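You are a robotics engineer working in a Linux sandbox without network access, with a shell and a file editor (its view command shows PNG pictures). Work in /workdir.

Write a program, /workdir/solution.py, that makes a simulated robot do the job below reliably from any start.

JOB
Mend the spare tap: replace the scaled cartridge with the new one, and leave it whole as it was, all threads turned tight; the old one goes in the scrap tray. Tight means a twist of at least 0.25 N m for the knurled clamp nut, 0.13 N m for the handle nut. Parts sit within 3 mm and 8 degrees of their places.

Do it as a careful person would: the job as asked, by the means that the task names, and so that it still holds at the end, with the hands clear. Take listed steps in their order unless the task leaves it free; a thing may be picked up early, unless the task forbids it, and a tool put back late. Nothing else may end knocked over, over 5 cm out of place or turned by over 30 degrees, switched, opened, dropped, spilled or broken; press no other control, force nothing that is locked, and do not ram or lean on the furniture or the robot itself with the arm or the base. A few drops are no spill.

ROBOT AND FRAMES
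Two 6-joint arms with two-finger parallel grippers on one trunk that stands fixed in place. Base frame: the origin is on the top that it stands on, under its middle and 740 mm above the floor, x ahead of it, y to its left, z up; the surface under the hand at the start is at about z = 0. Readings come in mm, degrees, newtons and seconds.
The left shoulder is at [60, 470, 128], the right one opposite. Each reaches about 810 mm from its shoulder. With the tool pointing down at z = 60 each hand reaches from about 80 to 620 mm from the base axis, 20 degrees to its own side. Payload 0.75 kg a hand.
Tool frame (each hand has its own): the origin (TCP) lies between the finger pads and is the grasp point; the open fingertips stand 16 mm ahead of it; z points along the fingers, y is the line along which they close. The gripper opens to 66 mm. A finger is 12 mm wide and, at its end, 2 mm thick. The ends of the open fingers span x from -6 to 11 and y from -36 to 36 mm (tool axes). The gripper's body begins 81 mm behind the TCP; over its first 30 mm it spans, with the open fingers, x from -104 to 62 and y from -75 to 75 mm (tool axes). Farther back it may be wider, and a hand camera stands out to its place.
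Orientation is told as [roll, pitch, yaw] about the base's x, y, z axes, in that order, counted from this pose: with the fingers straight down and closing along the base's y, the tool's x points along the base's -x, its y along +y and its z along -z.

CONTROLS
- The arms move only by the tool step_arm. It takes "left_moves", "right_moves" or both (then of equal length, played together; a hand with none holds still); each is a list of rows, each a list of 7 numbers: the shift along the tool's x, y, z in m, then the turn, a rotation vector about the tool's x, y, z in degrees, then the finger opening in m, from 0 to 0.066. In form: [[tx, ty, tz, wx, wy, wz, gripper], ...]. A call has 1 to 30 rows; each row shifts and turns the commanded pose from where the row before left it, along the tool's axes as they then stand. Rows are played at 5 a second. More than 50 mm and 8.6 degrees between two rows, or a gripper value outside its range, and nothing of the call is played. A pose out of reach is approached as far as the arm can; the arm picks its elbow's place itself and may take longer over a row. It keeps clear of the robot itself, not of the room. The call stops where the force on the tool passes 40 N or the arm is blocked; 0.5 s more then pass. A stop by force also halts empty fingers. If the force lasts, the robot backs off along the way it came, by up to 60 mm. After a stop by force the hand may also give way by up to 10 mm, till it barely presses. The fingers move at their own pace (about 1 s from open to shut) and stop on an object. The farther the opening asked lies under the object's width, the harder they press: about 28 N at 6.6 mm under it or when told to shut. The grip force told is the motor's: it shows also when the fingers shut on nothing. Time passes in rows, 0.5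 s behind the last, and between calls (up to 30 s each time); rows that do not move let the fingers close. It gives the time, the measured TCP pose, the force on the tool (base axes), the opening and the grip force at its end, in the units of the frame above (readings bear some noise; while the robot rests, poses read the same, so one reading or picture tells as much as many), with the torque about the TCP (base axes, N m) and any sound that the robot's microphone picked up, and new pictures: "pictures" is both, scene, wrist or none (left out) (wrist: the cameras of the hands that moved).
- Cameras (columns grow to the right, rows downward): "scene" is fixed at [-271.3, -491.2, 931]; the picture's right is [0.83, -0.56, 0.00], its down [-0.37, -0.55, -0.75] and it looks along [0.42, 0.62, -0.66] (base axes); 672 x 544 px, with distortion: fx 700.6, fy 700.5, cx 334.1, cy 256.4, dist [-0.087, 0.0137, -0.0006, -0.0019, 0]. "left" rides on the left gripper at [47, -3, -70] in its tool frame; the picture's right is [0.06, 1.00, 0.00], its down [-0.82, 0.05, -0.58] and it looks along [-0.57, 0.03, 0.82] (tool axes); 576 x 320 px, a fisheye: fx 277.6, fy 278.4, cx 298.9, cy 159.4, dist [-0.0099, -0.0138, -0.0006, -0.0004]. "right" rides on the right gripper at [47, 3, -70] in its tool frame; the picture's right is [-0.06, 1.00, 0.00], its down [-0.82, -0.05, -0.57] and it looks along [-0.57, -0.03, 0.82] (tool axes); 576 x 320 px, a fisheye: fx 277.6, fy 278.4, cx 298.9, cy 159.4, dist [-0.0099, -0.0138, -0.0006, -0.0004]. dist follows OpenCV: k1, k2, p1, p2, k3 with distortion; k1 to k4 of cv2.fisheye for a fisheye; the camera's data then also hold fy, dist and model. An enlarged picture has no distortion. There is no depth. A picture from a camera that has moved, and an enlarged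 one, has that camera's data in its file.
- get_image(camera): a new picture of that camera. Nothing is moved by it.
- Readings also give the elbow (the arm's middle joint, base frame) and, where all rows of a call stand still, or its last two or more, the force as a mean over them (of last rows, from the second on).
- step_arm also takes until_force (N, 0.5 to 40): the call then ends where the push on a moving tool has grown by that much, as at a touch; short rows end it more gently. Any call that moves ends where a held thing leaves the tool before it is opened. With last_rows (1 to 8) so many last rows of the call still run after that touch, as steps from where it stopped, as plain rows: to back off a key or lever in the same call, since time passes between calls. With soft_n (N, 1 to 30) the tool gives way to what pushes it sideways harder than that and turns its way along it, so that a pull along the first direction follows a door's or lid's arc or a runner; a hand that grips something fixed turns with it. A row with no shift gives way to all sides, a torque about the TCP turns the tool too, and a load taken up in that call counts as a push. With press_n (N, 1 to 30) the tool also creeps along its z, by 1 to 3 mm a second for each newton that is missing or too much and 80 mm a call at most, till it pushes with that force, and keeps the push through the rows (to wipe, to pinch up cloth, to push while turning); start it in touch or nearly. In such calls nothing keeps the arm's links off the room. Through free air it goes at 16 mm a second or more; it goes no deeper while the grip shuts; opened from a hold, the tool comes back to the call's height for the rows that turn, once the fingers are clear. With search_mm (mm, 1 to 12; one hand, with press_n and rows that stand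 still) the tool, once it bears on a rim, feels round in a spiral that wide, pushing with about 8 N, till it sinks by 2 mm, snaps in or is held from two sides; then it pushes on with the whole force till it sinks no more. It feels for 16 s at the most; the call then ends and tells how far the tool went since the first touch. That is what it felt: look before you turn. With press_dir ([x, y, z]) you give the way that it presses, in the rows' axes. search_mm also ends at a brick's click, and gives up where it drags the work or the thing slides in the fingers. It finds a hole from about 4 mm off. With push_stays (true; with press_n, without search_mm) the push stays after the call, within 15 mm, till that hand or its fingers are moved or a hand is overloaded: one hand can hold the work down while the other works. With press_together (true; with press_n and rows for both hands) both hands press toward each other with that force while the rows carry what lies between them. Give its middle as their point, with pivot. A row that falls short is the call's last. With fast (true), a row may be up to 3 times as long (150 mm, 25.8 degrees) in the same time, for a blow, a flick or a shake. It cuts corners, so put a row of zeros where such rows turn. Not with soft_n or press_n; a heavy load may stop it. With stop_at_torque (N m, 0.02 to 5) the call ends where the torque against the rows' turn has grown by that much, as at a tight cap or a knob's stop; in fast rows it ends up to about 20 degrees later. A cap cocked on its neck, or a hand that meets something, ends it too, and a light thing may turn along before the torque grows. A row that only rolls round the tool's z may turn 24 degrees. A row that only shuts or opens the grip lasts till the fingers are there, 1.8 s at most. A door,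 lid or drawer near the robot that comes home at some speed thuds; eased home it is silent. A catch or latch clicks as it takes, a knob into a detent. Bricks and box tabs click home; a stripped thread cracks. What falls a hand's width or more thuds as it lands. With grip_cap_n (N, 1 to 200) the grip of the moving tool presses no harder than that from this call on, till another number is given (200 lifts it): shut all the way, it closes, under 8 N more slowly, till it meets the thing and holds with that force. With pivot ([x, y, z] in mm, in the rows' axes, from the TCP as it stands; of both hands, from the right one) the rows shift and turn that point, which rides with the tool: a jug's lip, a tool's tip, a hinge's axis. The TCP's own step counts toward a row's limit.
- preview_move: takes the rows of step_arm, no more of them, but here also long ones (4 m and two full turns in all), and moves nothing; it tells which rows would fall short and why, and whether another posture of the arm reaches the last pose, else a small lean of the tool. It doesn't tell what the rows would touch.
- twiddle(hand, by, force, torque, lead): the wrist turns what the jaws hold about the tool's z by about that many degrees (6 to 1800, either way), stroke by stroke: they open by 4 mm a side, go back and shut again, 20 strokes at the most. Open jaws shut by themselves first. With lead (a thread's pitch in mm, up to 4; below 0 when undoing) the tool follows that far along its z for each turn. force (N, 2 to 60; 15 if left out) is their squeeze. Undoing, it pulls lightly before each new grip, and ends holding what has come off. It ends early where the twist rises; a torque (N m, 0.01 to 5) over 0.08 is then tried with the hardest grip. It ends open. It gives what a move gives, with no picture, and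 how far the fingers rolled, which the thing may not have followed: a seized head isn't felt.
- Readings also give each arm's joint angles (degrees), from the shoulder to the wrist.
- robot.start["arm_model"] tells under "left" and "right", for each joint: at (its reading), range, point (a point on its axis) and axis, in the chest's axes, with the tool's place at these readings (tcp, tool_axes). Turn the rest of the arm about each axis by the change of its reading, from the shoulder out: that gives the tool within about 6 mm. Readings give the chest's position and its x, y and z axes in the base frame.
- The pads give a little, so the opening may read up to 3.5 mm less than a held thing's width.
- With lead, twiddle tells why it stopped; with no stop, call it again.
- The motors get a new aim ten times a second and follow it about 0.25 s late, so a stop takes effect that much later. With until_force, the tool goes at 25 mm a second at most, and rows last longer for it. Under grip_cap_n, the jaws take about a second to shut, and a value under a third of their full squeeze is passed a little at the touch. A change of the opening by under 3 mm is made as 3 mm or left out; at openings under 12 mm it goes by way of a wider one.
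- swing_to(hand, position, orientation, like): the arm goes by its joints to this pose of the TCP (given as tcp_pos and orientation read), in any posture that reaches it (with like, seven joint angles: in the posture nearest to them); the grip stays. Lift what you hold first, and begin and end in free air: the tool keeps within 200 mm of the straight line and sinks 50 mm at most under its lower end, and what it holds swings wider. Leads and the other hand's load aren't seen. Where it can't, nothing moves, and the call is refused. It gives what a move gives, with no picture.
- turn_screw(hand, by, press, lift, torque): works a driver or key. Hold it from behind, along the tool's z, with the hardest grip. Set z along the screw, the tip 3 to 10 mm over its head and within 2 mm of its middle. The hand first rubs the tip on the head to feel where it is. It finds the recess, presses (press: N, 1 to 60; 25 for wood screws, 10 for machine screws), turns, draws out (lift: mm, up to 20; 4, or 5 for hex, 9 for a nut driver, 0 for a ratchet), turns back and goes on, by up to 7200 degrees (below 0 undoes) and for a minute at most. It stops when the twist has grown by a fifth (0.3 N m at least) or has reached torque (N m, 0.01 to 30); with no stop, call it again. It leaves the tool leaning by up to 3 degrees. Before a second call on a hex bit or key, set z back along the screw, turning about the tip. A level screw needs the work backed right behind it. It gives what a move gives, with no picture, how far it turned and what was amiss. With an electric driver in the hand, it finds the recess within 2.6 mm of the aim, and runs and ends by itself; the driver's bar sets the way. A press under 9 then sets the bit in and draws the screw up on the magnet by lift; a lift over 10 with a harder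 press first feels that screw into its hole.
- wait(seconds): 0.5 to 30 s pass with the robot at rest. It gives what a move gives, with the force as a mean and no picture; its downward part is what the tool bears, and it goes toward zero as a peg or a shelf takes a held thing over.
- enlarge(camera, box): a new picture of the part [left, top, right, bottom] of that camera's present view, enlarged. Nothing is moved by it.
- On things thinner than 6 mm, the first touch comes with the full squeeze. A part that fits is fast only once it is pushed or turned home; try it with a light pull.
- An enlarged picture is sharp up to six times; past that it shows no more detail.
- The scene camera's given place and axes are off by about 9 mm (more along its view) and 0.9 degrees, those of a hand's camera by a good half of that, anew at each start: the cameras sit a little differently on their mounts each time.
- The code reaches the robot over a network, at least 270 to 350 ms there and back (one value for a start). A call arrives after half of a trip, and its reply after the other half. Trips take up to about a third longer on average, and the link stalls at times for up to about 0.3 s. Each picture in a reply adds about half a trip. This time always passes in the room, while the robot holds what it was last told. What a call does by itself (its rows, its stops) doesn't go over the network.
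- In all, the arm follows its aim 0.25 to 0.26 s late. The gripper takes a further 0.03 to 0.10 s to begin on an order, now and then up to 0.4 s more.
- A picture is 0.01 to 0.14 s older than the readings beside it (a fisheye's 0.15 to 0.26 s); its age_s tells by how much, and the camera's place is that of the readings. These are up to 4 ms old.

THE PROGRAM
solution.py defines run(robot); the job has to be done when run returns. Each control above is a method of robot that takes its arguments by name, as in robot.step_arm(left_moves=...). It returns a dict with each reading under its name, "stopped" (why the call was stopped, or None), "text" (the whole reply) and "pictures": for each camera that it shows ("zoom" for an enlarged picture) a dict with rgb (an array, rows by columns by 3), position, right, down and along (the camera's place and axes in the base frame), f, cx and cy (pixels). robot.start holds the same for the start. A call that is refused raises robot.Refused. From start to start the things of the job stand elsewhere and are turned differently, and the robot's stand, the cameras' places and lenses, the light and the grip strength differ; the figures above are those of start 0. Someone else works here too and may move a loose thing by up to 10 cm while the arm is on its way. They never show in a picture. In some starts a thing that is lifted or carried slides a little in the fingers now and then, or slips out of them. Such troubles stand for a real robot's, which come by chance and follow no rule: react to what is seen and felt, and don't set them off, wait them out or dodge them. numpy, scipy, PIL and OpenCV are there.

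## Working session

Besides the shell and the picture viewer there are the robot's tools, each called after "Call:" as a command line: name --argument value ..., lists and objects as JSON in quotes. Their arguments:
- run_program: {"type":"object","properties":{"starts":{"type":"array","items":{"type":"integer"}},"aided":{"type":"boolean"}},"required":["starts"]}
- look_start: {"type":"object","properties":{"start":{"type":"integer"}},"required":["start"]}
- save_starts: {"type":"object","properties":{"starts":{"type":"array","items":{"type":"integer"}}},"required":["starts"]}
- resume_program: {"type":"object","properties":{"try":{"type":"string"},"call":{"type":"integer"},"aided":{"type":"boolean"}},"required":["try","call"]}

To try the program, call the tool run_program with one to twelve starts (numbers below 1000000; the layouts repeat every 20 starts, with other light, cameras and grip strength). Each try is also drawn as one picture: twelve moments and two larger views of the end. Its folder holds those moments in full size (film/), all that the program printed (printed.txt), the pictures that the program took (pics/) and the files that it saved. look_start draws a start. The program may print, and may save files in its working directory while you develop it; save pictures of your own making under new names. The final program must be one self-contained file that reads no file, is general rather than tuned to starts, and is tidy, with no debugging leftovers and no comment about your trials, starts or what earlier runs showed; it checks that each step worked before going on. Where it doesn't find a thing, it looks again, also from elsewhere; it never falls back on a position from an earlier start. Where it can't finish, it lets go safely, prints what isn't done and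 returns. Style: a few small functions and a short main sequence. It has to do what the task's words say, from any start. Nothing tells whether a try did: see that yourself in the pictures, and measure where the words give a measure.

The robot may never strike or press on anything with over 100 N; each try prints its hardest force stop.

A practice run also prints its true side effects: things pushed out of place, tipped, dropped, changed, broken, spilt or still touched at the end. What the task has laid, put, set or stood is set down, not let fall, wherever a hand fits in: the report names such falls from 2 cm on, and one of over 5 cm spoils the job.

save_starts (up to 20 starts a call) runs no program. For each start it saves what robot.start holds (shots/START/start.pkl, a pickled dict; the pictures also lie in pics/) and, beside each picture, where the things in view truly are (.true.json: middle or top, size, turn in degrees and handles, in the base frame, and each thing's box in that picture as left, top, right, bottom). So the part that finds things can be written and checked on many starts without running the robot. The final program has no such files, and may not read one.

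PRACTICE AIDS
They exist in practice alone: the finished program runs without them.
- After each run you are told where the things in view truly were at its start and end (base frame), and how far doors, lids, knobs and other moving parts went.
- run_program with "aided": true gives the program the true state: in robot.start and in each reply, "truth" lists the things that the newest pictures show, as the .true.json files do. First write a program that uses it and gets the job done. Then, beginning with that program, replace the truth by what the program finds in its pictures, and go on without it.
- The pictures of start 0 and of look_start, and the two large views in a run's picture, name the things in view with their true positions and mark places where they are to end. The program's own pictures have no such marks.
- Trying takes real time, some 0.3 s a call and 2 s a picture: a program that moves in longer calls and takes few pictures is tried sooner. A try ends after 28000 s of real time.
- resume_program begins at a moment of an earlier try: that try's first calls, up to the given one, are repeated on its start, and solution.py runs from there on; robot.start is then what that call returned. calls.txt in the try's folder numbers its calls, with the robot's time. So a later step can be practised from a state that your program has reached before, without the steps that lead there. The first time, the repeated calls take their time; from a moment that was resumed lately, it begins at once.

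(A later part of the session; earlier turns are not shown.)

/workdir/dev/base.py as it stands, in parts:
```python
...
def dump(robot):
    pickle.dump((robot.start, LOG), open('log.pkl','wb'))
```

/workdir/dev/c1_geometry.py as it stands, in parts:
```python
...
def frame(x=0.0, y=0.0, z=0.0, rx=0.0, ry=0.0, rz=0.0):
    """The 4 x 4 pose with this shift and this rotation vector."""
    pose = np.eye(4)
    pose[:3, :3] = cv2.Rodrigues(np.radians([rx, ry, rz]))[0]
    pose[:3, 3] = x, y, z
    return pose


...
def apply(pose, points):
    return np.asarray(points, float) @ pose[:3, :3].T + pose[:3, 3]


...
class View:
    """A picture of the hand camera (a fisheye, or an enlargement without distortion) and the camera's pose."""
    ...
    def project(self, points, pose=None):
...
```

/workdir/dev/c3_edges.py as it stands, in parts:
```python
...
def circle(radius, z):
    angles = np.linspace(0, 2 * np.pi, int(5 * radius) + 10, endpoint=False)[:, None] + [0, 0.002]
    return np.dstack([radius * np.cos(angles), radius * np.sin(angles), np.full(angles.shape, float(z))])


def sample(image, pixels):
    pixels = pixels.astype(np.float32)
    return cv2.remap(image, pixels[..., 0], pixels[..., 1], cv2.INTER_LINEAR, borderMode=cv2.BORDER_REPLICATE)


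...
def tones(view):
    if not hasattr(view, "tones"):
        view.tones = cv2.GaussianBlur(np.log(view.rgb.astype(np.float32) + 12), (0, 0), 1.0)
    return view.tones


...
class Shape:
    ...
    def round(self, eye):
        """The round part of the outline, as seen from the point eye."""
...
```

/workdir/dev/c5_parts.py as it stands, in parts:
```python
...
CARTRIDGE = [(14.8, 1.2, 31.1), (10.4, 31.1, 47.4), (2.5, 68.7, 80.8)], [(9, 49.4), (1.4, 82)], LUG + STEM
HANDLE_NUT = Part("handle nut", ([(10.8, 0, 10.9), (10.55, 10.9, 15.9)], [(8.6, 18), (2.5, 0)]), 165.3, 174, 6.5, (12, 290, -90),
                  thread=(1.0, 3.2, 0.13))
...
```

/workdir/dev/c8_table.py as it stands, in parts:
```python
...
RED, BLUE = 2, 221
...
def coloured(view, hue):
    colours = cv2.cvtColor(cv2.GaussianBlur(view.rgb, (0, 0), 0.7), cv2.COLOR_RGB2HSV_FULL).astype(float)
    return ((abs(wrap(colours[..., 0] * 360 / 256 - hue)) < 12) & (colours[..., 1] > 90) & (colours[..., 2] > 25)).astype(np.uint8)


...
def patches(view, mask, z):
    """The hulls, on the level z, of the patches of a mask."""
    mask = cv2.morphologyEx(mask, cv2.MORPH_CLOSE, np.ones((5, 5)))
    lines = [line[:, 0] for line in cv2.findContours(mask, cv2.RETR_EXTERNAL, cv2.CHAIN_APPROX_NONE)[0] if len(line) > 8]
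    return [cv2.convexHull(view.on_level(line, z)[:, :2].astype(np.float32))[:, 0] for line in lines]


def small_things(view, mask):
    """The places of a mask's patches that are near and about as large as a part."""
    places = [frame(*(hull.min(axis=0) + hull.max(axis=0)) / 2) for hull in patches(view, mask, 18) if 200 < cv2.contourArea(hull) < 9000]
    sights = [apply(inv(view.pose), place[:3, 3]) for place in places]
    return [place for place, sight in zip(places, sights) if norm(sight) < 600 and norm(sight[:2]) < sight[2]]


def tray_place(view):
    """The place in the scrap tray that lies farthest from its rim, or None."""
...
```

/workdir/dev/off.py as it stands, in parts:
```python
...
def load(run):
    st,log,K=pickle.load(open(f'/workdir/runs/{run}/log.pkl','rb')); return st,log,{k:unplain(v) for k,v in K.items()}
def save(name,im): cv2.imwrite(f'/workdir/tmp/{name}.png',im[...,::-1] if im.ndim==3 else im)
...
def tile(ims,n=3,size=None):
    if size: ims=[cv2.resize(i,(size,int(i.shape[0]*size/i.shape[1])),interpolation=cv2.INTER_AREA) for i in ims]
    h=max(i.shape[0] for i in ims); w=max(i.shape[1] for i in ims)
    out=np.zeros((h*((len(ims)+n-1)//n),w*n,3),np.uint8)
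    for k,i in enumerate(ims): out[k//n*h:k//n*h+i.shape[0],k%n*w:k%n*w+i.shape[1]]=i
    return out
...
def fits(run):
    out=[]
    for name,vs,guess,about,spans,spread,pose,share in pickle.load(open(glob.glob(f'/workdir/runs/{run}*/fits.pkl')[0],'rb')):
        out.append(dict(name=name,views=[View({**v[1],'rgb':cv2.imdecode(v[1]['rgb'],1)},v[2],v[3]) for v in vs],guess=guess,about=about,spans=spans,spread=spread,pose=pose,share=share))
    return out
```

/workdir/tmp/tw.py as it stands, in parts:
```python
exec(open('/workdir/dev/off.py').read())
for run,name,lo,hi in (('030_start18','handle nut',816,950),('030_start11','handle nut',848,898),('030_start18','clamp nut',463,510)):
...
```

```bash
cd /workdir; for s in 24 30 35 34; do echo == $s; grep -nE "offsets|survey|new cartridge|Mishap" runs/035_start$s/out.txt | cut -c1-170 | head -24; done
```

```text
== 24
9:  fit 2 new cartridge off [  1.9   -2.33   0.03  -0.    -0.   -15.37] share 0.15
10:  fit 3 new cartridge off [  2.11  -1.25   0.07  -0.    -0.   -15.65] share 0.16
11:  fit 4 new cartridge off [ 3.93 -1.34  0.05  0.   -0.   -1.09] share 0.15
12:  fit 5 new cartridge off [  0.22  -0.69   0.02   0.    -0.01 -58.48] share 0.20
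13:survey -> None n 57 t 131
14:offsets [ 0.   -0.1   0.    2.57 -1.43 -1.3 ] slab 33.97796124286722 580 NEW False tray True
102:    fit 13 new cartridge off [-0.12 -0.06  0.03 -0.23  1.42 -0.04] share 0.11
103:  recognise new cartridge [177.53 -22.37   0.     0.     0.     0.  ] (., .) (., .) -> ([157.77 -41.57  15.11 -70.82  69.74  71.72], 0.11) n 332 t 630
104:    fit 14 new cartridge off [ -0.24   0.09   1.53  -0.38 -27.43   0.  ] share 0.41
105:  recognise new cartridge [344.07 235.91   0.     0.     0.     0.  ] (., .) (., .) -> ([319.74 267.49  16.03  81.86  47.78 -50.  ], 0.41) n 341 t 661
106:    fit 15 new cartridge off [ -0.06   0.03   0.71   0.16 -22.32  -0.01] share 0.37
107:  recognise new cartridge [310.35 170.63   0.     0.     0.     0.  ] (., .) (., .) -> ([308.81 209.56  46.99  77.91  52.39 -52.59], 0.37) n 349 t 697
108:    fit 16 new cartridge off [ 0.31 -0.    0.11  0.17 -0.09 -7.86] share 0.36
109:  recognise new cartridge [330.15 210.13   0.     0.     0.     0.  ] (., .) (., .) -> ([316.7  209.67   0.12  -0.28  -0.55  -7.86], 0.36) n 355 t 723
110:    fit 17 new cartridge off [-0.08  0.19 -0.43 -3.01 -2.56 -0.21] share 0.33
111:  recognise new cartridge [289.69 200.56   0.     0.     0.     0.  ] (., .) (., .) -> ([261.3  170.94  47.91 -36.9   84.72  30.49], 0.33) n 363 t 764
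112:    fit 18 new cartridge off [ 0.12  0.06 -0.09  0.05 -0.14 -2.74] share 0.15
113:  recognise new cartridge [286.6  -16.89   0.     0.     0.     0.  ] (., .) (., .) -> ([291.32 -19.97  -0.09   0.45  -0.32  -2.74], 0.15) n 369 t 787
114:    fit 19 new cartridge off [-0.29  0.15 -0.82 -0.42 32.97  0.28] share 0.39
115:  recognise new cartridge [314.81 232.24   0.     0.     0.     0.  ] (., .) (., .) -> ([321.44 267.87  48.99  50.14  93.66 -91.79], 0.39) n 378 t 820
116:  search RAISES Trouble('the new cartridge was not found') n 388
117: pick_up RAISES Trouble('the new cartridge was not found') n 388
118:Mishap: the new cartridge was not found.
120:   truth {'name': 'new cartridge', 'centre': [154.0, 23.0, 41.0], 'yaw': -43.0, 'tilt': 0, 'foot_top_z': [0.0, 81.0]}
== 30
9:  fit 2 new cartridge off [ 2.42 -2.52 -0.01 -0.   -0.   52.27] share 0.16
10:  fit 3 new cartridge off [  2.43  -3.47   0.05   0.    -0.   -14.87] share 0.16
11:  fit 4 new cartridge off [ 3.96 -1.78  0.02 -0.   -0.   -1.02] share 0.15
12:  fit 5 new cartridge off [  0.57   5.74   0.07   0.     0.   110.57] share 0.20
13:survey -> None n 57 t 132
14:offsets [ 0.    0.05  0.18 -3.03 -1.07  0.91] slab 33.18061356646234 607 NEW False tray True
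100:    fit 12 new cartridge off [ 0.01  0.17  0.36  0.04 -1.26 -0.05] share 0.38
101:  recognise new cartridge [400.21 295.39   0.     0.     0.     0.  ] (., .) (., .) -> ([378.58 316.25  49.34  74.68  66.8  -71.45], 0.38) n 370 t 679
102:    fit 13 new cartridge off [  0.06   0.02  -0.92   6.72 -10.13  -0.09] share 0.35
103:  recognise new cartridge [384.22 273.42   0.     0.     0.     0.  ] (., .) (., .) -> ([386.27 258.24  13.3  -93.03  39.3   84.35], 0.35) n 380 t 720
104:    fit 14 new cartridge off [ 0.15  0.13  0.18  0.16  0.45 -0.07] share 0.35
105:  recognise new cartridge [344.45 263.2    0.     0.     0.     0.  ] (., .) (., .) -> ([376.96 315.25  48.77  83.83  60.   -83.07], 0.35) n 388 t 758
106:    fit 15 new cartridge off [-0.08 -0.11  0.04 -1.2  -1.15 -0.  ] share 0.17
107:  recognise new cartridge [322.36  29.84   0.     0.     0.     0.  ] (., .) (., .) -> ([295.67  -1.17  15.36 -36.94  84.28  34.35], 0.17) n 395 t 788
108:    fit 16 new cartridge off [ -0.51   0.08   1.7    0.5  -40.62  -0.29] share 0.42
109:  recognise new cartridge [376.51 296.13   0.     0.     0.     0.  ] (., .) (., .) -> ([374.61 337.46  49.09  83.95  39.02 -38.19], 0.42) n 404 t 824
110:  search RAISES Trouble('the new cartridge was not found') n 414
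111: pick_up RAISES Trouble('the new cartridge was not found') n 414
112:Mishap: the new cartridge was not found.
114:   truth {'name': 'new cartridge', 'centre': [228.0, 84.0, 41.0], 'yaw': -152.0, 'tilt': 0, 'foot_top_z': [0.0, 81.0]}
126:empty_hand new cartridge -> False n 418 t 870
127:   fit 17 new cartridge off [ 0.13  0.03  0.47  1.16 -2.96  0.04] share 0.40
128: recognise new cartridge [400.32 300.18   0.     0.     0.     0.  ] (., .) (., .) -> ([378.6  332.65  16.27  63.47  73.01 -58.24], 0.40) n 426 t 887
129:   fit 18 new cartridge off [  0.1    0.15  -0.53  17.43 -10.    -0.01] share 0.09
== 35
9:  fit 2 new cartridge off [  1.99  -1.77   0.05  -0.    -0.   -15.47] share 0.15
10:  fit 3 new cartridge off [  1.98  -2.85   0.02  -0.    -0.   -15.68] share 0.17
11:  fit 4 new cartridge off [ 3.48 -2.41 -0.02  0.   -0.   -2.27] share 0.15
12:  fit 5 new cartridge off [ 0.24 -1.35  0.07  0.    0.01 19.69] share 0.24
13:survey -> None n 57 t 129
14:offsets [ 0.    0.09 -0.01  2.13 -0.4   1.21] slab 33.250133574309 623 NEW False tray True
100:    fit 12 new cartridge off [-0.15  0.03 -1.28  9.24 28.33 -0.29] share 0.23
101:  recognise new cartridge [315.04   2.02   0.     0.     0.     0.  ] (., .) (., .) -> ([ 322.17   20.67   13.55   69.44   84.32 -103.86], 0.23) n 329 t 605
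102:    fit 13 new cartridge off [ 0.04 -0.11  0.    0.02  0.07 -0.  ] share 0.07
103:  recognise new cartridge [112.5   31.79   0.     0.     0.     0.  ] (.) (.) -> ([ 175.77    3.29   14.71 -114.47   23.22  114.86], 0.07) n 333 t 624
104:    fit 14 new cartridge off [ 0.04  0.02 -0.03  0.16 -0.3   0.03] share 0.04
105:  recognise new cartridge [169.48 -37.97   0.     0.     0.     0.  ] (., .) (., .) -> ([173.14   5.54  14.95  52.03  78.85 -51.33], 0.04) n 339 t 641
106:    fit 15 new cartridge off [-0.15  0.04 -0.53 -5.48 20.46  0.16] share 0.39
107:  recognise new cartridge [343.11 235.3    0.     0.     0.     0.  ] (., .) (., .) -> ([305.05 269.69  15.96  44.49  89.73 -72.46], 0.39) n 347 t 668
108:    fit 16 new cartridge off [-0.15  0.14 -0.05  1.77  1.77  0.09] share 0.13
109:  recognise new cartridge [246.15 -48.77   0.     0.     0.     0.  ] (., .) (., .) -> ([ 275.43  -19.42   15.1    99.97   45.44 -101.36], 0.13) n 353 t 701
110:    fit 17 new cartridge off [ -0.55   0.06   1.62  -3.78 -43.69  -0.27] share 0.39
111:  recognise new cartridge [326.58 208.64   0.     0.     0.     0.  ] (., .) (., .) -> ([322.31 253.34  48.04  87.13  32.66 -39.77], 0.39) n 362 t 725
112:    fit 18 new cartridge off [ 0.11 -0.14  0.83  2.7  17.99 -0.43] share 0.38
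113:  recognise new cartridge [287.49 208.15   0.     0.     0.     0.  ] (., .) (., .) -> ([297.95 181.    49.08 -51.22  87.47  73.48], 0.38) n 370 t 764
114:    fit 19 new cartridge off [-0.26 -0.09 -1.21 -0.36 29.05 -0.01] share 0.36
115:  recognise new cartridge [316.58 232.9    0.     0.     0.     0.  ] (., .) (., .) -> ([319.1  268.87  47.93  52.61  90.37 -89.6 ], 0.36) n 379 t 800
116:  search RAISES Trouble('the new cartridge was not found') n 389
117: pick_up RAISES Trouble('the new cartridge was not found') n 389
== 34
9:  fit 2 new cartridge off [  1.98  -1.52   0.04  -0.    -0.   -14.22] share 0.15
10:  fit 3 new cartridge off [-0.57  5.9   0.04  0.   -0.01 66.72] share 0.15
11:  fit 4 new cartridge off [-0.72  1.12 -0.01 -0.   -0.01 17.94] share 0.20
12:survey -> None n 56 t 134
13:offsets [ 0.    0.08  0.16 -0.43  0.06 -2.24] slab 33.23941452204628 621 NEW False tray True
43:Mishap: the arm was stopped (stopped in row 7 (left hand): the held thing left the tool; the commanded pose is now the measured one).
45:   truth {'name': 'new cartridge', 'centre': [148.0, 34.0, 41.0], 'yaw': 169.0, 'tilt': 0, 'foot_top_z': [0.0, 81.0]}
115:    fit 11 new cartridge off [-0.09 -0.17 -0.59 -4.14 18.28 -0.  ] share 0.38
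116:  recognise new cartridge [342.24 292.65   0.     0.     0.     0.  ] (., .) (., .) -> ([321.88 323.23  15.06  48.46  86.17 -74.02], 0.38) n 345 t 689
117:    fit 12 new cartridge off [-0.01  0.03  0.03  1.47  0.55 -0.05] share 0.14
118:  recognise new cartridge [307.34  61.07   0.     0.     0.     0.  ] (., .) (., .) -> ([291.72  25.48  14.83 -15.06  89.38  17.45], 0.14) n 356 t 732
119:    fit 13 new cartridge off [  0.46   0.19  -1.38  15.72 -37.5    0.06] share 0.13
120:  recognise new cartridge [100.36 215.07   0.     0.     0.     0.  ] (., .) (., .) -> ([ 99.24 171.34  14.84 -92.58  21.88  55.88], 0.13) n 364 t 759
121:    fit 14 new cartridge off [ 0.43 -0.2   1.35 17.2  32.91  0.2 ] share 0.38
122:  recognise new cartridge [295.22 267.3    0.     0.     0.     0.  ] (., .) (., .) -> ([285.93 238.94  47.7  -21.75  97.2   76.34], 0.38) n 373 t 795
123:    fit 15 new cartridge off [ 0.04  0.03 -0.03 -0.79 -0.41 -0.15] share 0.11
124:  recognise new cartridge [367.41 345.46   0.     0.     0.     0.  ] (., .) (., .) -> ([350.32 307.94  14.96 -20.13  88.25  18.75], 0.11) n 387 t 840
125:  search RAISES Trouble('the new cartridge was not found') n 389
126: pick_up RAISES Trouble('the new cartridge was not found') n 389
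127:Mishap: the new cartridge was not found.
129:   truth {'name': 'new cartridge', 'centre': [148.0, 34.0, 41.0], 'yaw': 169.0, 'tilt': 0, 'foot_top_z': [0.0, 81.0]}
140:empty_hand new cartridge -> False n 393 t 865
141:   fit 16 new cartridge off [  1.23  -0.26  -0.05  -0.12   0.05 -32.38] share 0.35
142: recognise new cartridge [342.42 294.69   0.     0.     0.     0.  ] (., .) (., .) -> ([326.02 313.87  -0.03   0.3    0.12 -32.38], 0.35) n 403 t 884
```

```bash
cd /workdir; cat > tmp/s1.py <<'E'
exec(open('/workdir/dev/off.py').read())
ims=[]
for r in ('035_start24','035_start30','035_start35','035_start20'):
    st,log,K=load(r)
    for v in K['survey'][:1]:
        ims.append(v.rgb); m=coloured(v,BLUE); ims.append(np.dstack([m*255]*3))
        print(r,[round(cv2.contourArea(h)) for h in patches(v,m,18)])
save('a',tile(ims,2))
E
rm -f tmp/a.png; python3 tmp/s1.py
```

```text
035_start24 [4464, 5948, 6934, 1, 647]
035_start30 [5836, 6535, 7716, 352, 697]
035_start35 [4659, 6423, 7949, 420, 627]
035_start20 [6972, 6052, 8798, 276, 678, 112]
```

View /workdir/tmp/a.png

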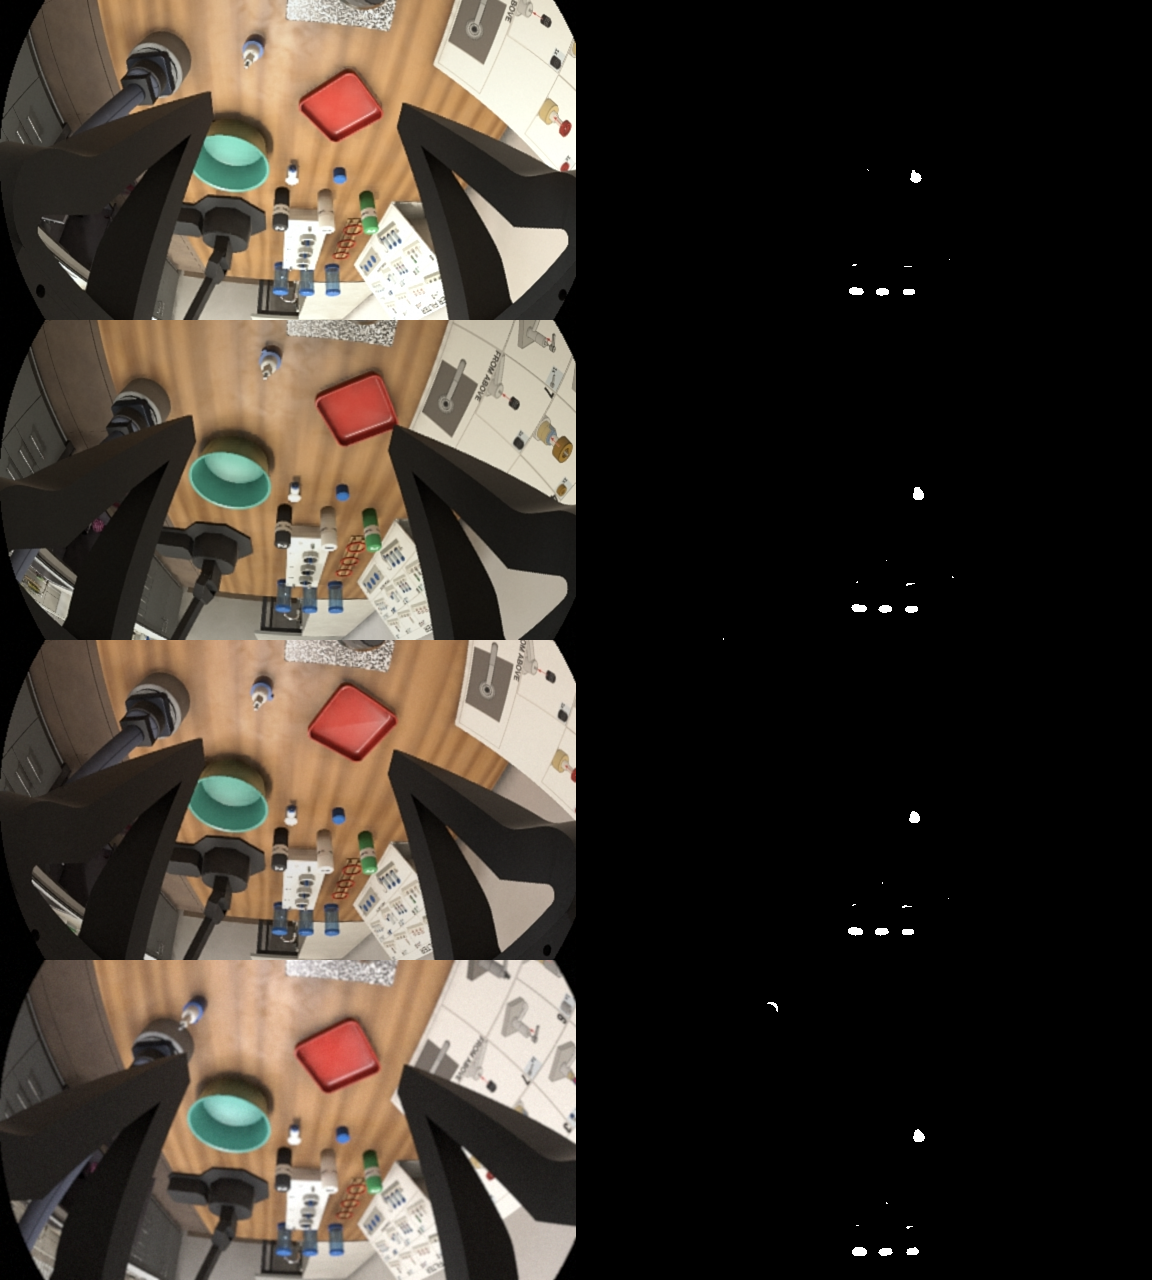

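```bash
cd /workdir; cat > tmp/s2.py <<'E'
exec(open('/workdir/dev/off.py').read())
ims=[]
runs=sorted(os.path.basename(p) for p in glob.glob('runs/035_*')+glob.glob('runs/033_*')+glob.glob('runs/034_*'))
pickle.dump({r:(load(r)[0].get('truth'),[ (v.lens,v.pose,v.joints) for v in load(r)[2]['survey']],load(r)[2].get('T0')) for r in runs if 'survey' in load(r)[2]},open('tmp/surveys.pkl','wb'))
D=pickle.load(open('tmp/surveys.pkl','rb'))
for r,(tr,V,T0) in D.items():
    t={x['name']:x for x in tr}
    c=t['new cartridge']['centre']; tp=[x for n,x in t.items() if 'handle nut' in n][0]['centre']
    p=np.r_[np.array(c[:2])-tp[:2]+T0[:2,3],16]
    row=[]
    for v in V[:4]:
        v=View(*v); u=v.project(p).astype(int)
        im=np.pad(v.rgb,((40,40),(40,40),(0,0)))
        if not(0<=u[0]<576 and 0<=u[1]<320): row.append(np.zeros((120,120,3),np.uint8)); continue
        row.append(cv2.resize(im[u[1]+10:u[1]+70,u[0]+10:u[0]+70],(120,120),interpolation=cv2.INTER_NEAREST))
    row=np.hstack(row); cv2.putText(row,r[4:],(2,12),0,0.45,(255,255,0),1); ims.append(row)
save('a',tile(ims,3))
E
rm -f tmp/a.png; python3 tmp/s2.py
```

```text
(no output)
```

View /workdir/tmp/a.png

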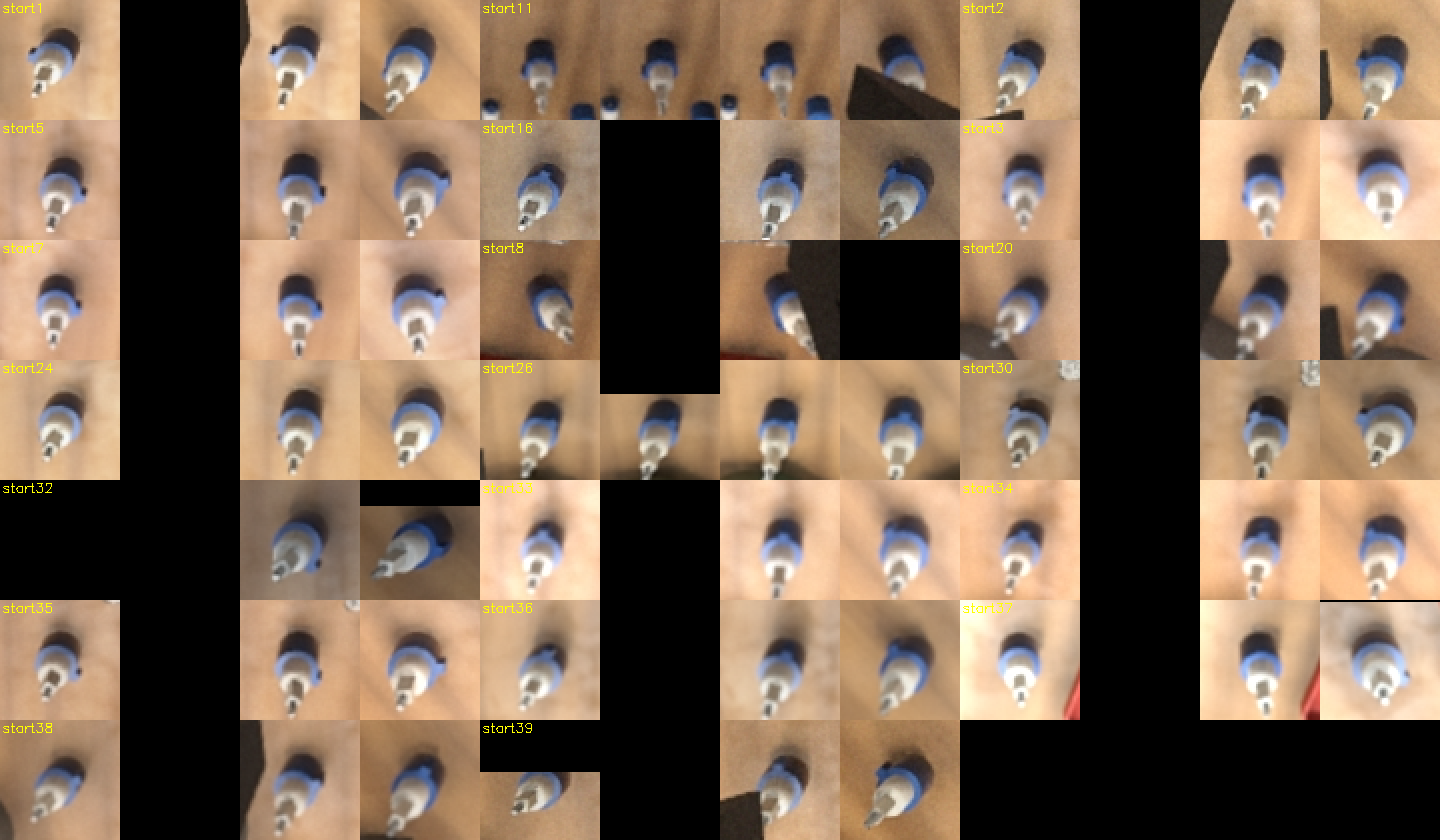

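```bash
cd /workdir; cat > tmp/s3.py <<'E'
exec(open('/workdir/dev/off.py').read())
D=pickle.load(open('tmp/surveys.pkl','rb'))
def blue(view,a,b):
    r,g,bl=np.moveaxis(tones(view),2,0)
    return np.uint8((bl>r+a)&(bl>g+b))
for r,(tr,V,T0) in D.items():
    t={x['name']:x for x in tr}
    c=t['new cartridge']['centre']; tp=[x for n,x in t.items() if 'handle nut' in n][0]['centre']
    p=np.r_[np.array(c[:2])-tp[:2]+T0[:2,3],31]
    V=[View(*v) for v in V]
    out=[]
    for a,b in ((0.2,0.1),(0.1,0.08),(0.03,0.05)):
        row=[]; false=[]
        for v in V:
            m=blue(v,a,b); H=patches(v,m,18); 
            good=[cv2.contourArea(h) for h in H if norm((h.min(0)+h.max(0))/2-p[:2])<30]
            row.append(int(max(good,default=0)))
            false.append(sum(norm(pl[:2,3]-p[:2])>30 for pl in small_things(v,m)))
        out.append(f'{sorted(row)[::-1][:4]} f{sum(false)}')
    mx=[]
    for v in V[:4]:
        u=v.project(p).astype(int)
        if 10<u[0]<566 and 10<u[1]<310:
            T=tones(v)[u[1]-10:u[1]+10,u[0]-10:u[0]+10]; mx.append(round(float((T[...,2]-T[...,0]).max()),2))
    print(r[4:],*out,mx,sep=' | ')
E
python3 tmp/s3.py
```

```text
start1 | [508, 501, 324, 95] f4 | [592, 584, 489, 485] f4 | [707, 702, 643, 610] f5 | [0.35, 0.24, 0.54]
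start11 | [719, 666, 664, 654] f3 | [975, 882, 861, 842] f3 | [1076, 1029, 971, 970] f7 | [0.5, 0.58, 0.57, 0.62]
start2 | [628, 590, 515, 52] f4 | [756, 725, 634, 95] f4 | [859, 811, 727, 109] f11 | [0.58, 0.62, 0.71]
start5 | [558, 553, 521, 515] f4 | [827, 692, 645, 620] f7 | [1034, 800, 699, 683] f15 | [0.32, 0.52, 0.42]
start16 | [678, 589, 587, 511] f5 | [744, 717, 683, 614] f17 | [805, 802, 752, 687] f16 | [0.6, 0.63, 0.8]
start3 | [624, 548, 527, 524] f5 | [836, 742, 628, 627] f8 | [998, 822, 738, 724] f11 | [0.39, 0.53, 0.41]
start7 | [812, 580, 572, 551] f3 | [1130, 689, 673, 667] f5 | [1247, 789, 777, 727] f7 | [0.48, 0.58, 0.38]
start8 | [662, 580, 418, 418] f4 | [750, 702, 566, 555] f4 | [816, 783, 717, 643] f5 | [0.51, 0.62]
start20 | [639, 489, 391, 0] f4 | [742, 663, 657, 0] f13 | [833, 764, 748, 0] f9 | [0.47, 0.54, 0.65]
start24 | [474, 363, 197, 118] f4 | [594, 543, 521, 451] f4 | [642, 610, 596, 525] f8 | [0.28, 0.43, 0.39]
start26 | [571, 538, 534, 500] f5 | [690, 686, 681, 630] f5 | [831, 794, 773, 705] f9 | [0.58, 0.67, 0.64, 0.7]
start30 | [453, 447, 393, 335] f5 | [803, 535, 532, 497] f5 | [994, 627, 618, 595] f5 | [0.28, 0.43, 0.46]
start32 | [728, 675, 609, 606] f6 | [838, 759, 711, 702] f12 | [912, 808, 773, 744] f18 | [0.52, 0.82]
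start33 | [519, 444, 409, 399] f4 | [695, 634, 614, 563] f9 | [912, 744, 711, 657] f11 | [0.39, 0.57, 0.53]
start34 | [468, 314, 279, 197] f3 | [595, 510, 493, 484] f3 | [652, 650, 594, 581] f9 | [0.51, 0.5, 0.59]
start35 | [558, 451, 441, 425] f4 | [886, 613, 582, 575] f5 | [1019, 768, 695, 641] f9 | [0.3, 0.34, 0.4]
start36 | [507, 266, 190, 156] f5 | [623, 553, 480, 409] f7 | [693, 644, 602, 496] f14 | [0.45, 0.55, 0.68]
start37 | [676, 539, 516, 442] f5 | [932, 655, 624, 606] f13 | [1039, 730, 694, 693] f13 | [0.41, 0.63, 0.38]
start38 | [479, 370, 360, 301] f4 | [600, 546, 506, 483] f4 | [677, 671, 592, 551] f9 | [0.43, 0.52, 0.71]
start39 | [565, 539, 196, 159] f4 | [624, 602, 486, 395] f4 | [713, 663, 566, 453] f7 | [0.39, 0.69]
```

```bash
cd /workdir; cat > tmp/s4.py <<'E'
exec(open('/workdir/dev/off.py').read())
D=pickle.load(open('tmp/surveys.pkl','rb'))
def blue(view,a=0.12,b=0.08):
    r,g,bl=np.moveaxis(tones(view),2,0)
    return np.uint8((bl>r+a)&(bl>g+b))
def shares(view,pose,blue):
    blue=blue.astype(np.float32)
    body = view.project(apply(pose, np.r_[circle(16, 0), circle(16, 31.1)][:, 0]))
    cv2.fillConvexPoly(blue, cv2.convexHull(body.astype(np.int32)), 0)
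    lug = np.mgrid[-2:3:2, 17:19, 23:32:2].reshape(3, 1, -1).T
    return np.array([sample(blue, view.project(apply(pose @ frame(rz=turn), lug))).mean() for turn in (0, 90, 180, 270)])
for r,(tr,V,T0) in D.items():
    t={x['name']:x for x in tr}
    c=[x for n,x in t.items() if 'tray' in n][0]['centre']; tp=[x for n,x in t.items() if 'handle nut' in n][0]['centre']
    p=np.array(c[:2])-tp[:2]+T0[:2,3]
    V=[View(*v) for v in V]
    P=[tray_place(v) for v in V]
    print(r[4:],'tray',[None if q is None else int(norm(q[:2,3]-p)) for q in P])
    for f in fits(r):
        if f['name']=='new cartridge' and f['share']>0.45 and f['spans'][0]==6:
            v=f['views'][0]; print('     ',shares(v,f['pose'],coloured(v,BLUE)),shares(v,f['pose'],blue(v)),shares(v,f['pose'],blue(v,0.05,0.03)))
E
python3 tmp/s4.py | head -90
```

```text
Traceback (most recent call last):
  File "/workdir/tmp/s4.py", line 14, in <module>
    c=[x for n,x in t.items() if 'tray' in n][0]['centre']; tp=[x for n,x in t.items() if 'handle nut' in n][0]['centre']
      ~~~~~~~~~~~~~~~~~~~~~~~~~~~~~~~~~~~~~~~^^^
IndexError: list index out of range
```

```bash
cd /workdir; sed -i "s/c=\[x for n,x in t.items() if 'tray' in n\]\[0\]\['centre'\]/c=([x for n,x in t.items() if 'tray' in n]+[{'centre':[0,0,0]}])[0]['centre']/" tmp/s4.py; python3 tmp/s4.py | head -90
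```

```text
start1 tray [338, 337, 333, 340, 335, None, None, 340, 340, 340]
      [0.85 0.   0.   0.  ] [0.85 0.   0.   0.  ] [0.85 0.   0.   0.  ]
      [1. 0. 0. 0.] [1. 0. 0. 0.] [1. 0. 0. 0.]
      [0.83 0.   0.   0.  ] [0.97 0.   0.   0.  ] [0.97 0.   0.   0.  ]
      [0. 0. 0. 0.] [0. 0. 0. 0.] [0. 0. 0. 0.]
      [0. 0. 0. 0.] [0. 0. 0. 0.] [0. 0. 0. 0.]
      [0. 0. 0. 0.] [0. 0. 0. 0.] [0. 0. 0. 0.]
      [0. 0. 0. 0.] [0. 0. 0. 0.] [0. 0. 0. 0.]
start11 tray [3, None, 29, None, 4, None, None, None, 11, 4]
      [0.91 0.   0.   0.  ] [0.93 0.   0.   0.  ] [0.93 0.   0.   0.  ]
      [0. 0. 0. 0.] [0. 0. 0. 0.] [0. 0. 0. 0.]
      [0. 0. 0. 0.] [0. 0. 0. 0.] [0. 0. 0. 0.]
      [0.94 0.   0.   0.  ] [1. 0. 0. 0.] [1. 0. 0. 0.]
      [0. 0. 0. 0.] [0. 0. 0. 0.] [0. 0. 0. 0.]
      [0. 0. 0. 0.] [0. 0. 0. 0.] [0. 0. 0. 0.]
      [0. 0. 0. 0.] [0. 0. 0. 0.] [0. 0. 0. 0.]
      [0. 0. 0. 0.] [0. 0. 0. 0.] [0. 0. 0. 0.]
start2 tray [329, 330, 328, 330, 328, None, None, None, 329, 330]
      [0.87 0.   0.   0.  ] [0.93 0.   0.   0.  ] [0.93 0.   0.   0.  ]
      [0. 0. 0. 0.] [0. 0. 0. 0.] [0. 0. 0. 0.]
      [0.93 0.   0.   0.  ] [0.96 0.   0.   0.  ] [0.96 0.   0.   0.  ]
      [0. 0. 0. 0.] [0. 0. 0. 0.] [0. 0. 0. 0.]
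      [0. 0. 0. 0.] [0. 0. 0. 0.] [0. 0. 0. 0.]
      [0. 0. 0. 0.] [0. 0. 0. 0.] [0. 0. 0. 0.]
      [0. 0. 0. 0.] [0. 0. 0. 0.] [0. 0. 0. 0.]
start5 tray [314, 319, 311, 312, 312, None, None, None, 315, 316]
      [0.86 0.   0.   0.  ] [0.89 0.   0.   0.  ] [0.89 0.   0.   0.  ]
      [0.73 0.   0.   0.  ] [0.73 0.   0.   0.  ] [0.73 0.   0.   0.  ]
      [0. 0. 0. 0.] [0. 0. 0. 0.] [0. 0. 0. 0.]
      [0.9 0.  0.  0. ] [0.97 0.   0.   0.  ] [0.97 0.   0.   0.  ]
      [0. 0. 0. 0.] [0. 0. 0. 0.] [0. 0. 0. 0.]
      [0. 0. 0. 0.] [0. 0. 0. 0.] [0. 0. 0. 0.]
      [0. 0. 0. 0.] [0. 0. 0. 0.] [0. 0. 0. 0.]
      [0. 0. 0. 0.] [0. 0. 0. 0.] [0. 0. 0. 0.]
      [0. 0. 0. 0.] [0. 0. 0. 0.] [0. 0. 0. 0.]
      [0. 0. 0. 0.] [0. 0. 0. 0.] [0. 0. 0. 0.]
start16 tray [262, None, 262, 261, 262, 252, None, 240, 273, 263]
start3 tray [363, 364, 354, 361, 362, None, None, None, 360, 364]
start7 tray [424, 436, None, None, 419, None, None, 439, 428, 426]
start8 tray [310, 312, 310, 311, 310, None, None, None, 308, 310]
start20 tray [289, 290, 287, 290, 288, None, None, None, 288, 290]
      [0.9 0.  0.  0. ] [0.93 0.   0.   0.  ] [0.93 0.   0.   0.  ]
      [0.03 0.   0.   0.  ] [0.03 0.   0.   0.  ] [0.04 0.   0.   0.  ]
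      [0.86 0.   0.   0.  ] [0.92 0.   0.   0.  ] [0.92 0.   0.   0.  ]
      [0. 0. 0. 0.] [0. 0. 0. 0.] [0. 0. 0. 0.]
      [0. 0. 0. 0.] [0. 0. 0. 0.] [0. 0. 0. 0.]
      [0. 0. 0. 0.] [0. 0. 0. 0.] [0. 0. 0. 0.]
      [0. 0. 0. 0.] [0. 0. 0. 0.] [0. 0. 0. 0.]
start24 tray [302, 305, 300, 304, 299, None, None, None, 302, 304]
start26 tray [338, 345, 326, 325, 334, None, None, None, 337, 338]
      [0.62 0.   0.   0.  ] [0.62 0.   0.   0.  ] [0.62 0.   0.   0.  ]
      [0. 0. 0. 0.] [0. 0. 0. 0.] [0. 0. 0. 0.]
      [0.93 0.   0.   0.  ] [0.93 0.   0.   0.  ] [0.93 0.   0.   0.  ]
      [0. 0. 0. 0.] [0. 0. 0. 0.] [0. 0. 0. 0.]
      [0. 0. 0. 0.] [0. 0. 0. 0.] [0. 0. 0. 0.]
      [0. 0. 0. 0.] [0. 0. 0. 0.] [0. 0. 0. 0.]
      [0. 0. 0. 0.] [0. 0. 0. 0.] [0. 0. 0. 0.]
start30 tray [368, 370, 367, 367, 368, None, None, None, 367, 369]
start32 tray [293, 295, 292, 297, 292, None, None, None, 294, 296]
      [0. 0. 0. 0.] [0. 0. 0. 0.] [0. 0. 0. 0.]
      [0.   0.92 0.   0.  ] [0. 1. 0. 0.] [0. 1. 0. 0.]
      [0. 0. 0. 0.] [0. 0. 0. 0.] [0. 0. 0. 0.]
      [0. 0. 0. 0.] [0. 0. 0. 0.] [0.   0.23 0.   0.  ]
      [0. 0. 0. 0.] [0. 0. 0. 0.] [0.   0.07 0.   0.  ]
      [0. 0. 0. 0.] [0. 0. 0. 0.] [0. 0. 0. 0.]
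start33 tray [310, 310, 307, 312, 308, None, None, None, 307, 310]
start34 tray [285, 289, 283, 285, 283, None, None, None, 289, 286]
start35 tray [307, 318, 306, 303, 305, None, None, None, 308, 309]
start36 tray [263, None, 262, 260, 262, None, None, None, 275, 263]
      [0.72 0.   0.   0.  ] [0.72 0.   0.   0.  ] [0.72 0.   0.   0.  ]
      [0. 0. 0. 0.] [0. 0. 0. 0.] [0. 0. 0. 0.]
      [0.84 0.   0.   0.  ] [0.97 0.   0.   0.  ] [0.97 0.   0.   0.  ]
      [0. 0. 0. 0.] [0. 0. 0. 0.] [0. 0. 0. 0.]
      [0. 0. 0. 0.] [0. 0. 0. 0.] [0. 0. 0. 0.]
      [0. 0. 0. 0.] [0. 0. 0. 0.] [0. 0. 0. 0.]
      [0. 0. 0. 0.] [0. 0. 0. 0.] [0. 0. 0. 0.]
start37 tray [341, None, 317, None, 339, None, None, None, 343, 343]
      [0.87 0.   0.   0.  ] [0.87 0.   0.   0.  ] [0.93 0.   0.   0.  ]
      [0. 0. 0. 0.] [0. 0. 0. 0.] [0. 0. 0. 0.]
      [0. 0. 0. 0.] [0. 0. 0. 0.] [0. 0. 0. 0.]
      [0. 0. 0. 0.] [0. 0. 0. 0.] [0. 0. 0. 0.]
      [0. 0. 0. 0.] [0. 0. 0. 0.] [0. 0. 0. 0.]
start38 tray [323, 324, 321, 320, 321, None, None, None, 322, 323]
      [0.51 0.   0.   0.  ] [0.52 0.   0.   0.  ] [0.52 0.   0.   0.  ]
      [0.6 0.  0.  0. ] [1. 0. 0. 0.] [1. 0. 0. 0.]
      [0.86 0.   0.   0.  ] [0.92 0.   0.   0.  ] [0.92 0.   0.   0.  ]
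      [0. 0. 0. 0.] [0. 0. 0. 0.] [0. 0. 0. 0.]
      [0. 0. 0. 0.] [0. 0. 0. 0.] [0. 0. 0. 0.]
      [0. 0. 0. 0.] [0. 0. 0. 0.] [0. 0. 0. 0.]
      [0. 0. 0. 0.] [0. 0. 0. 0.] [0. 0. 0. 0.]
```

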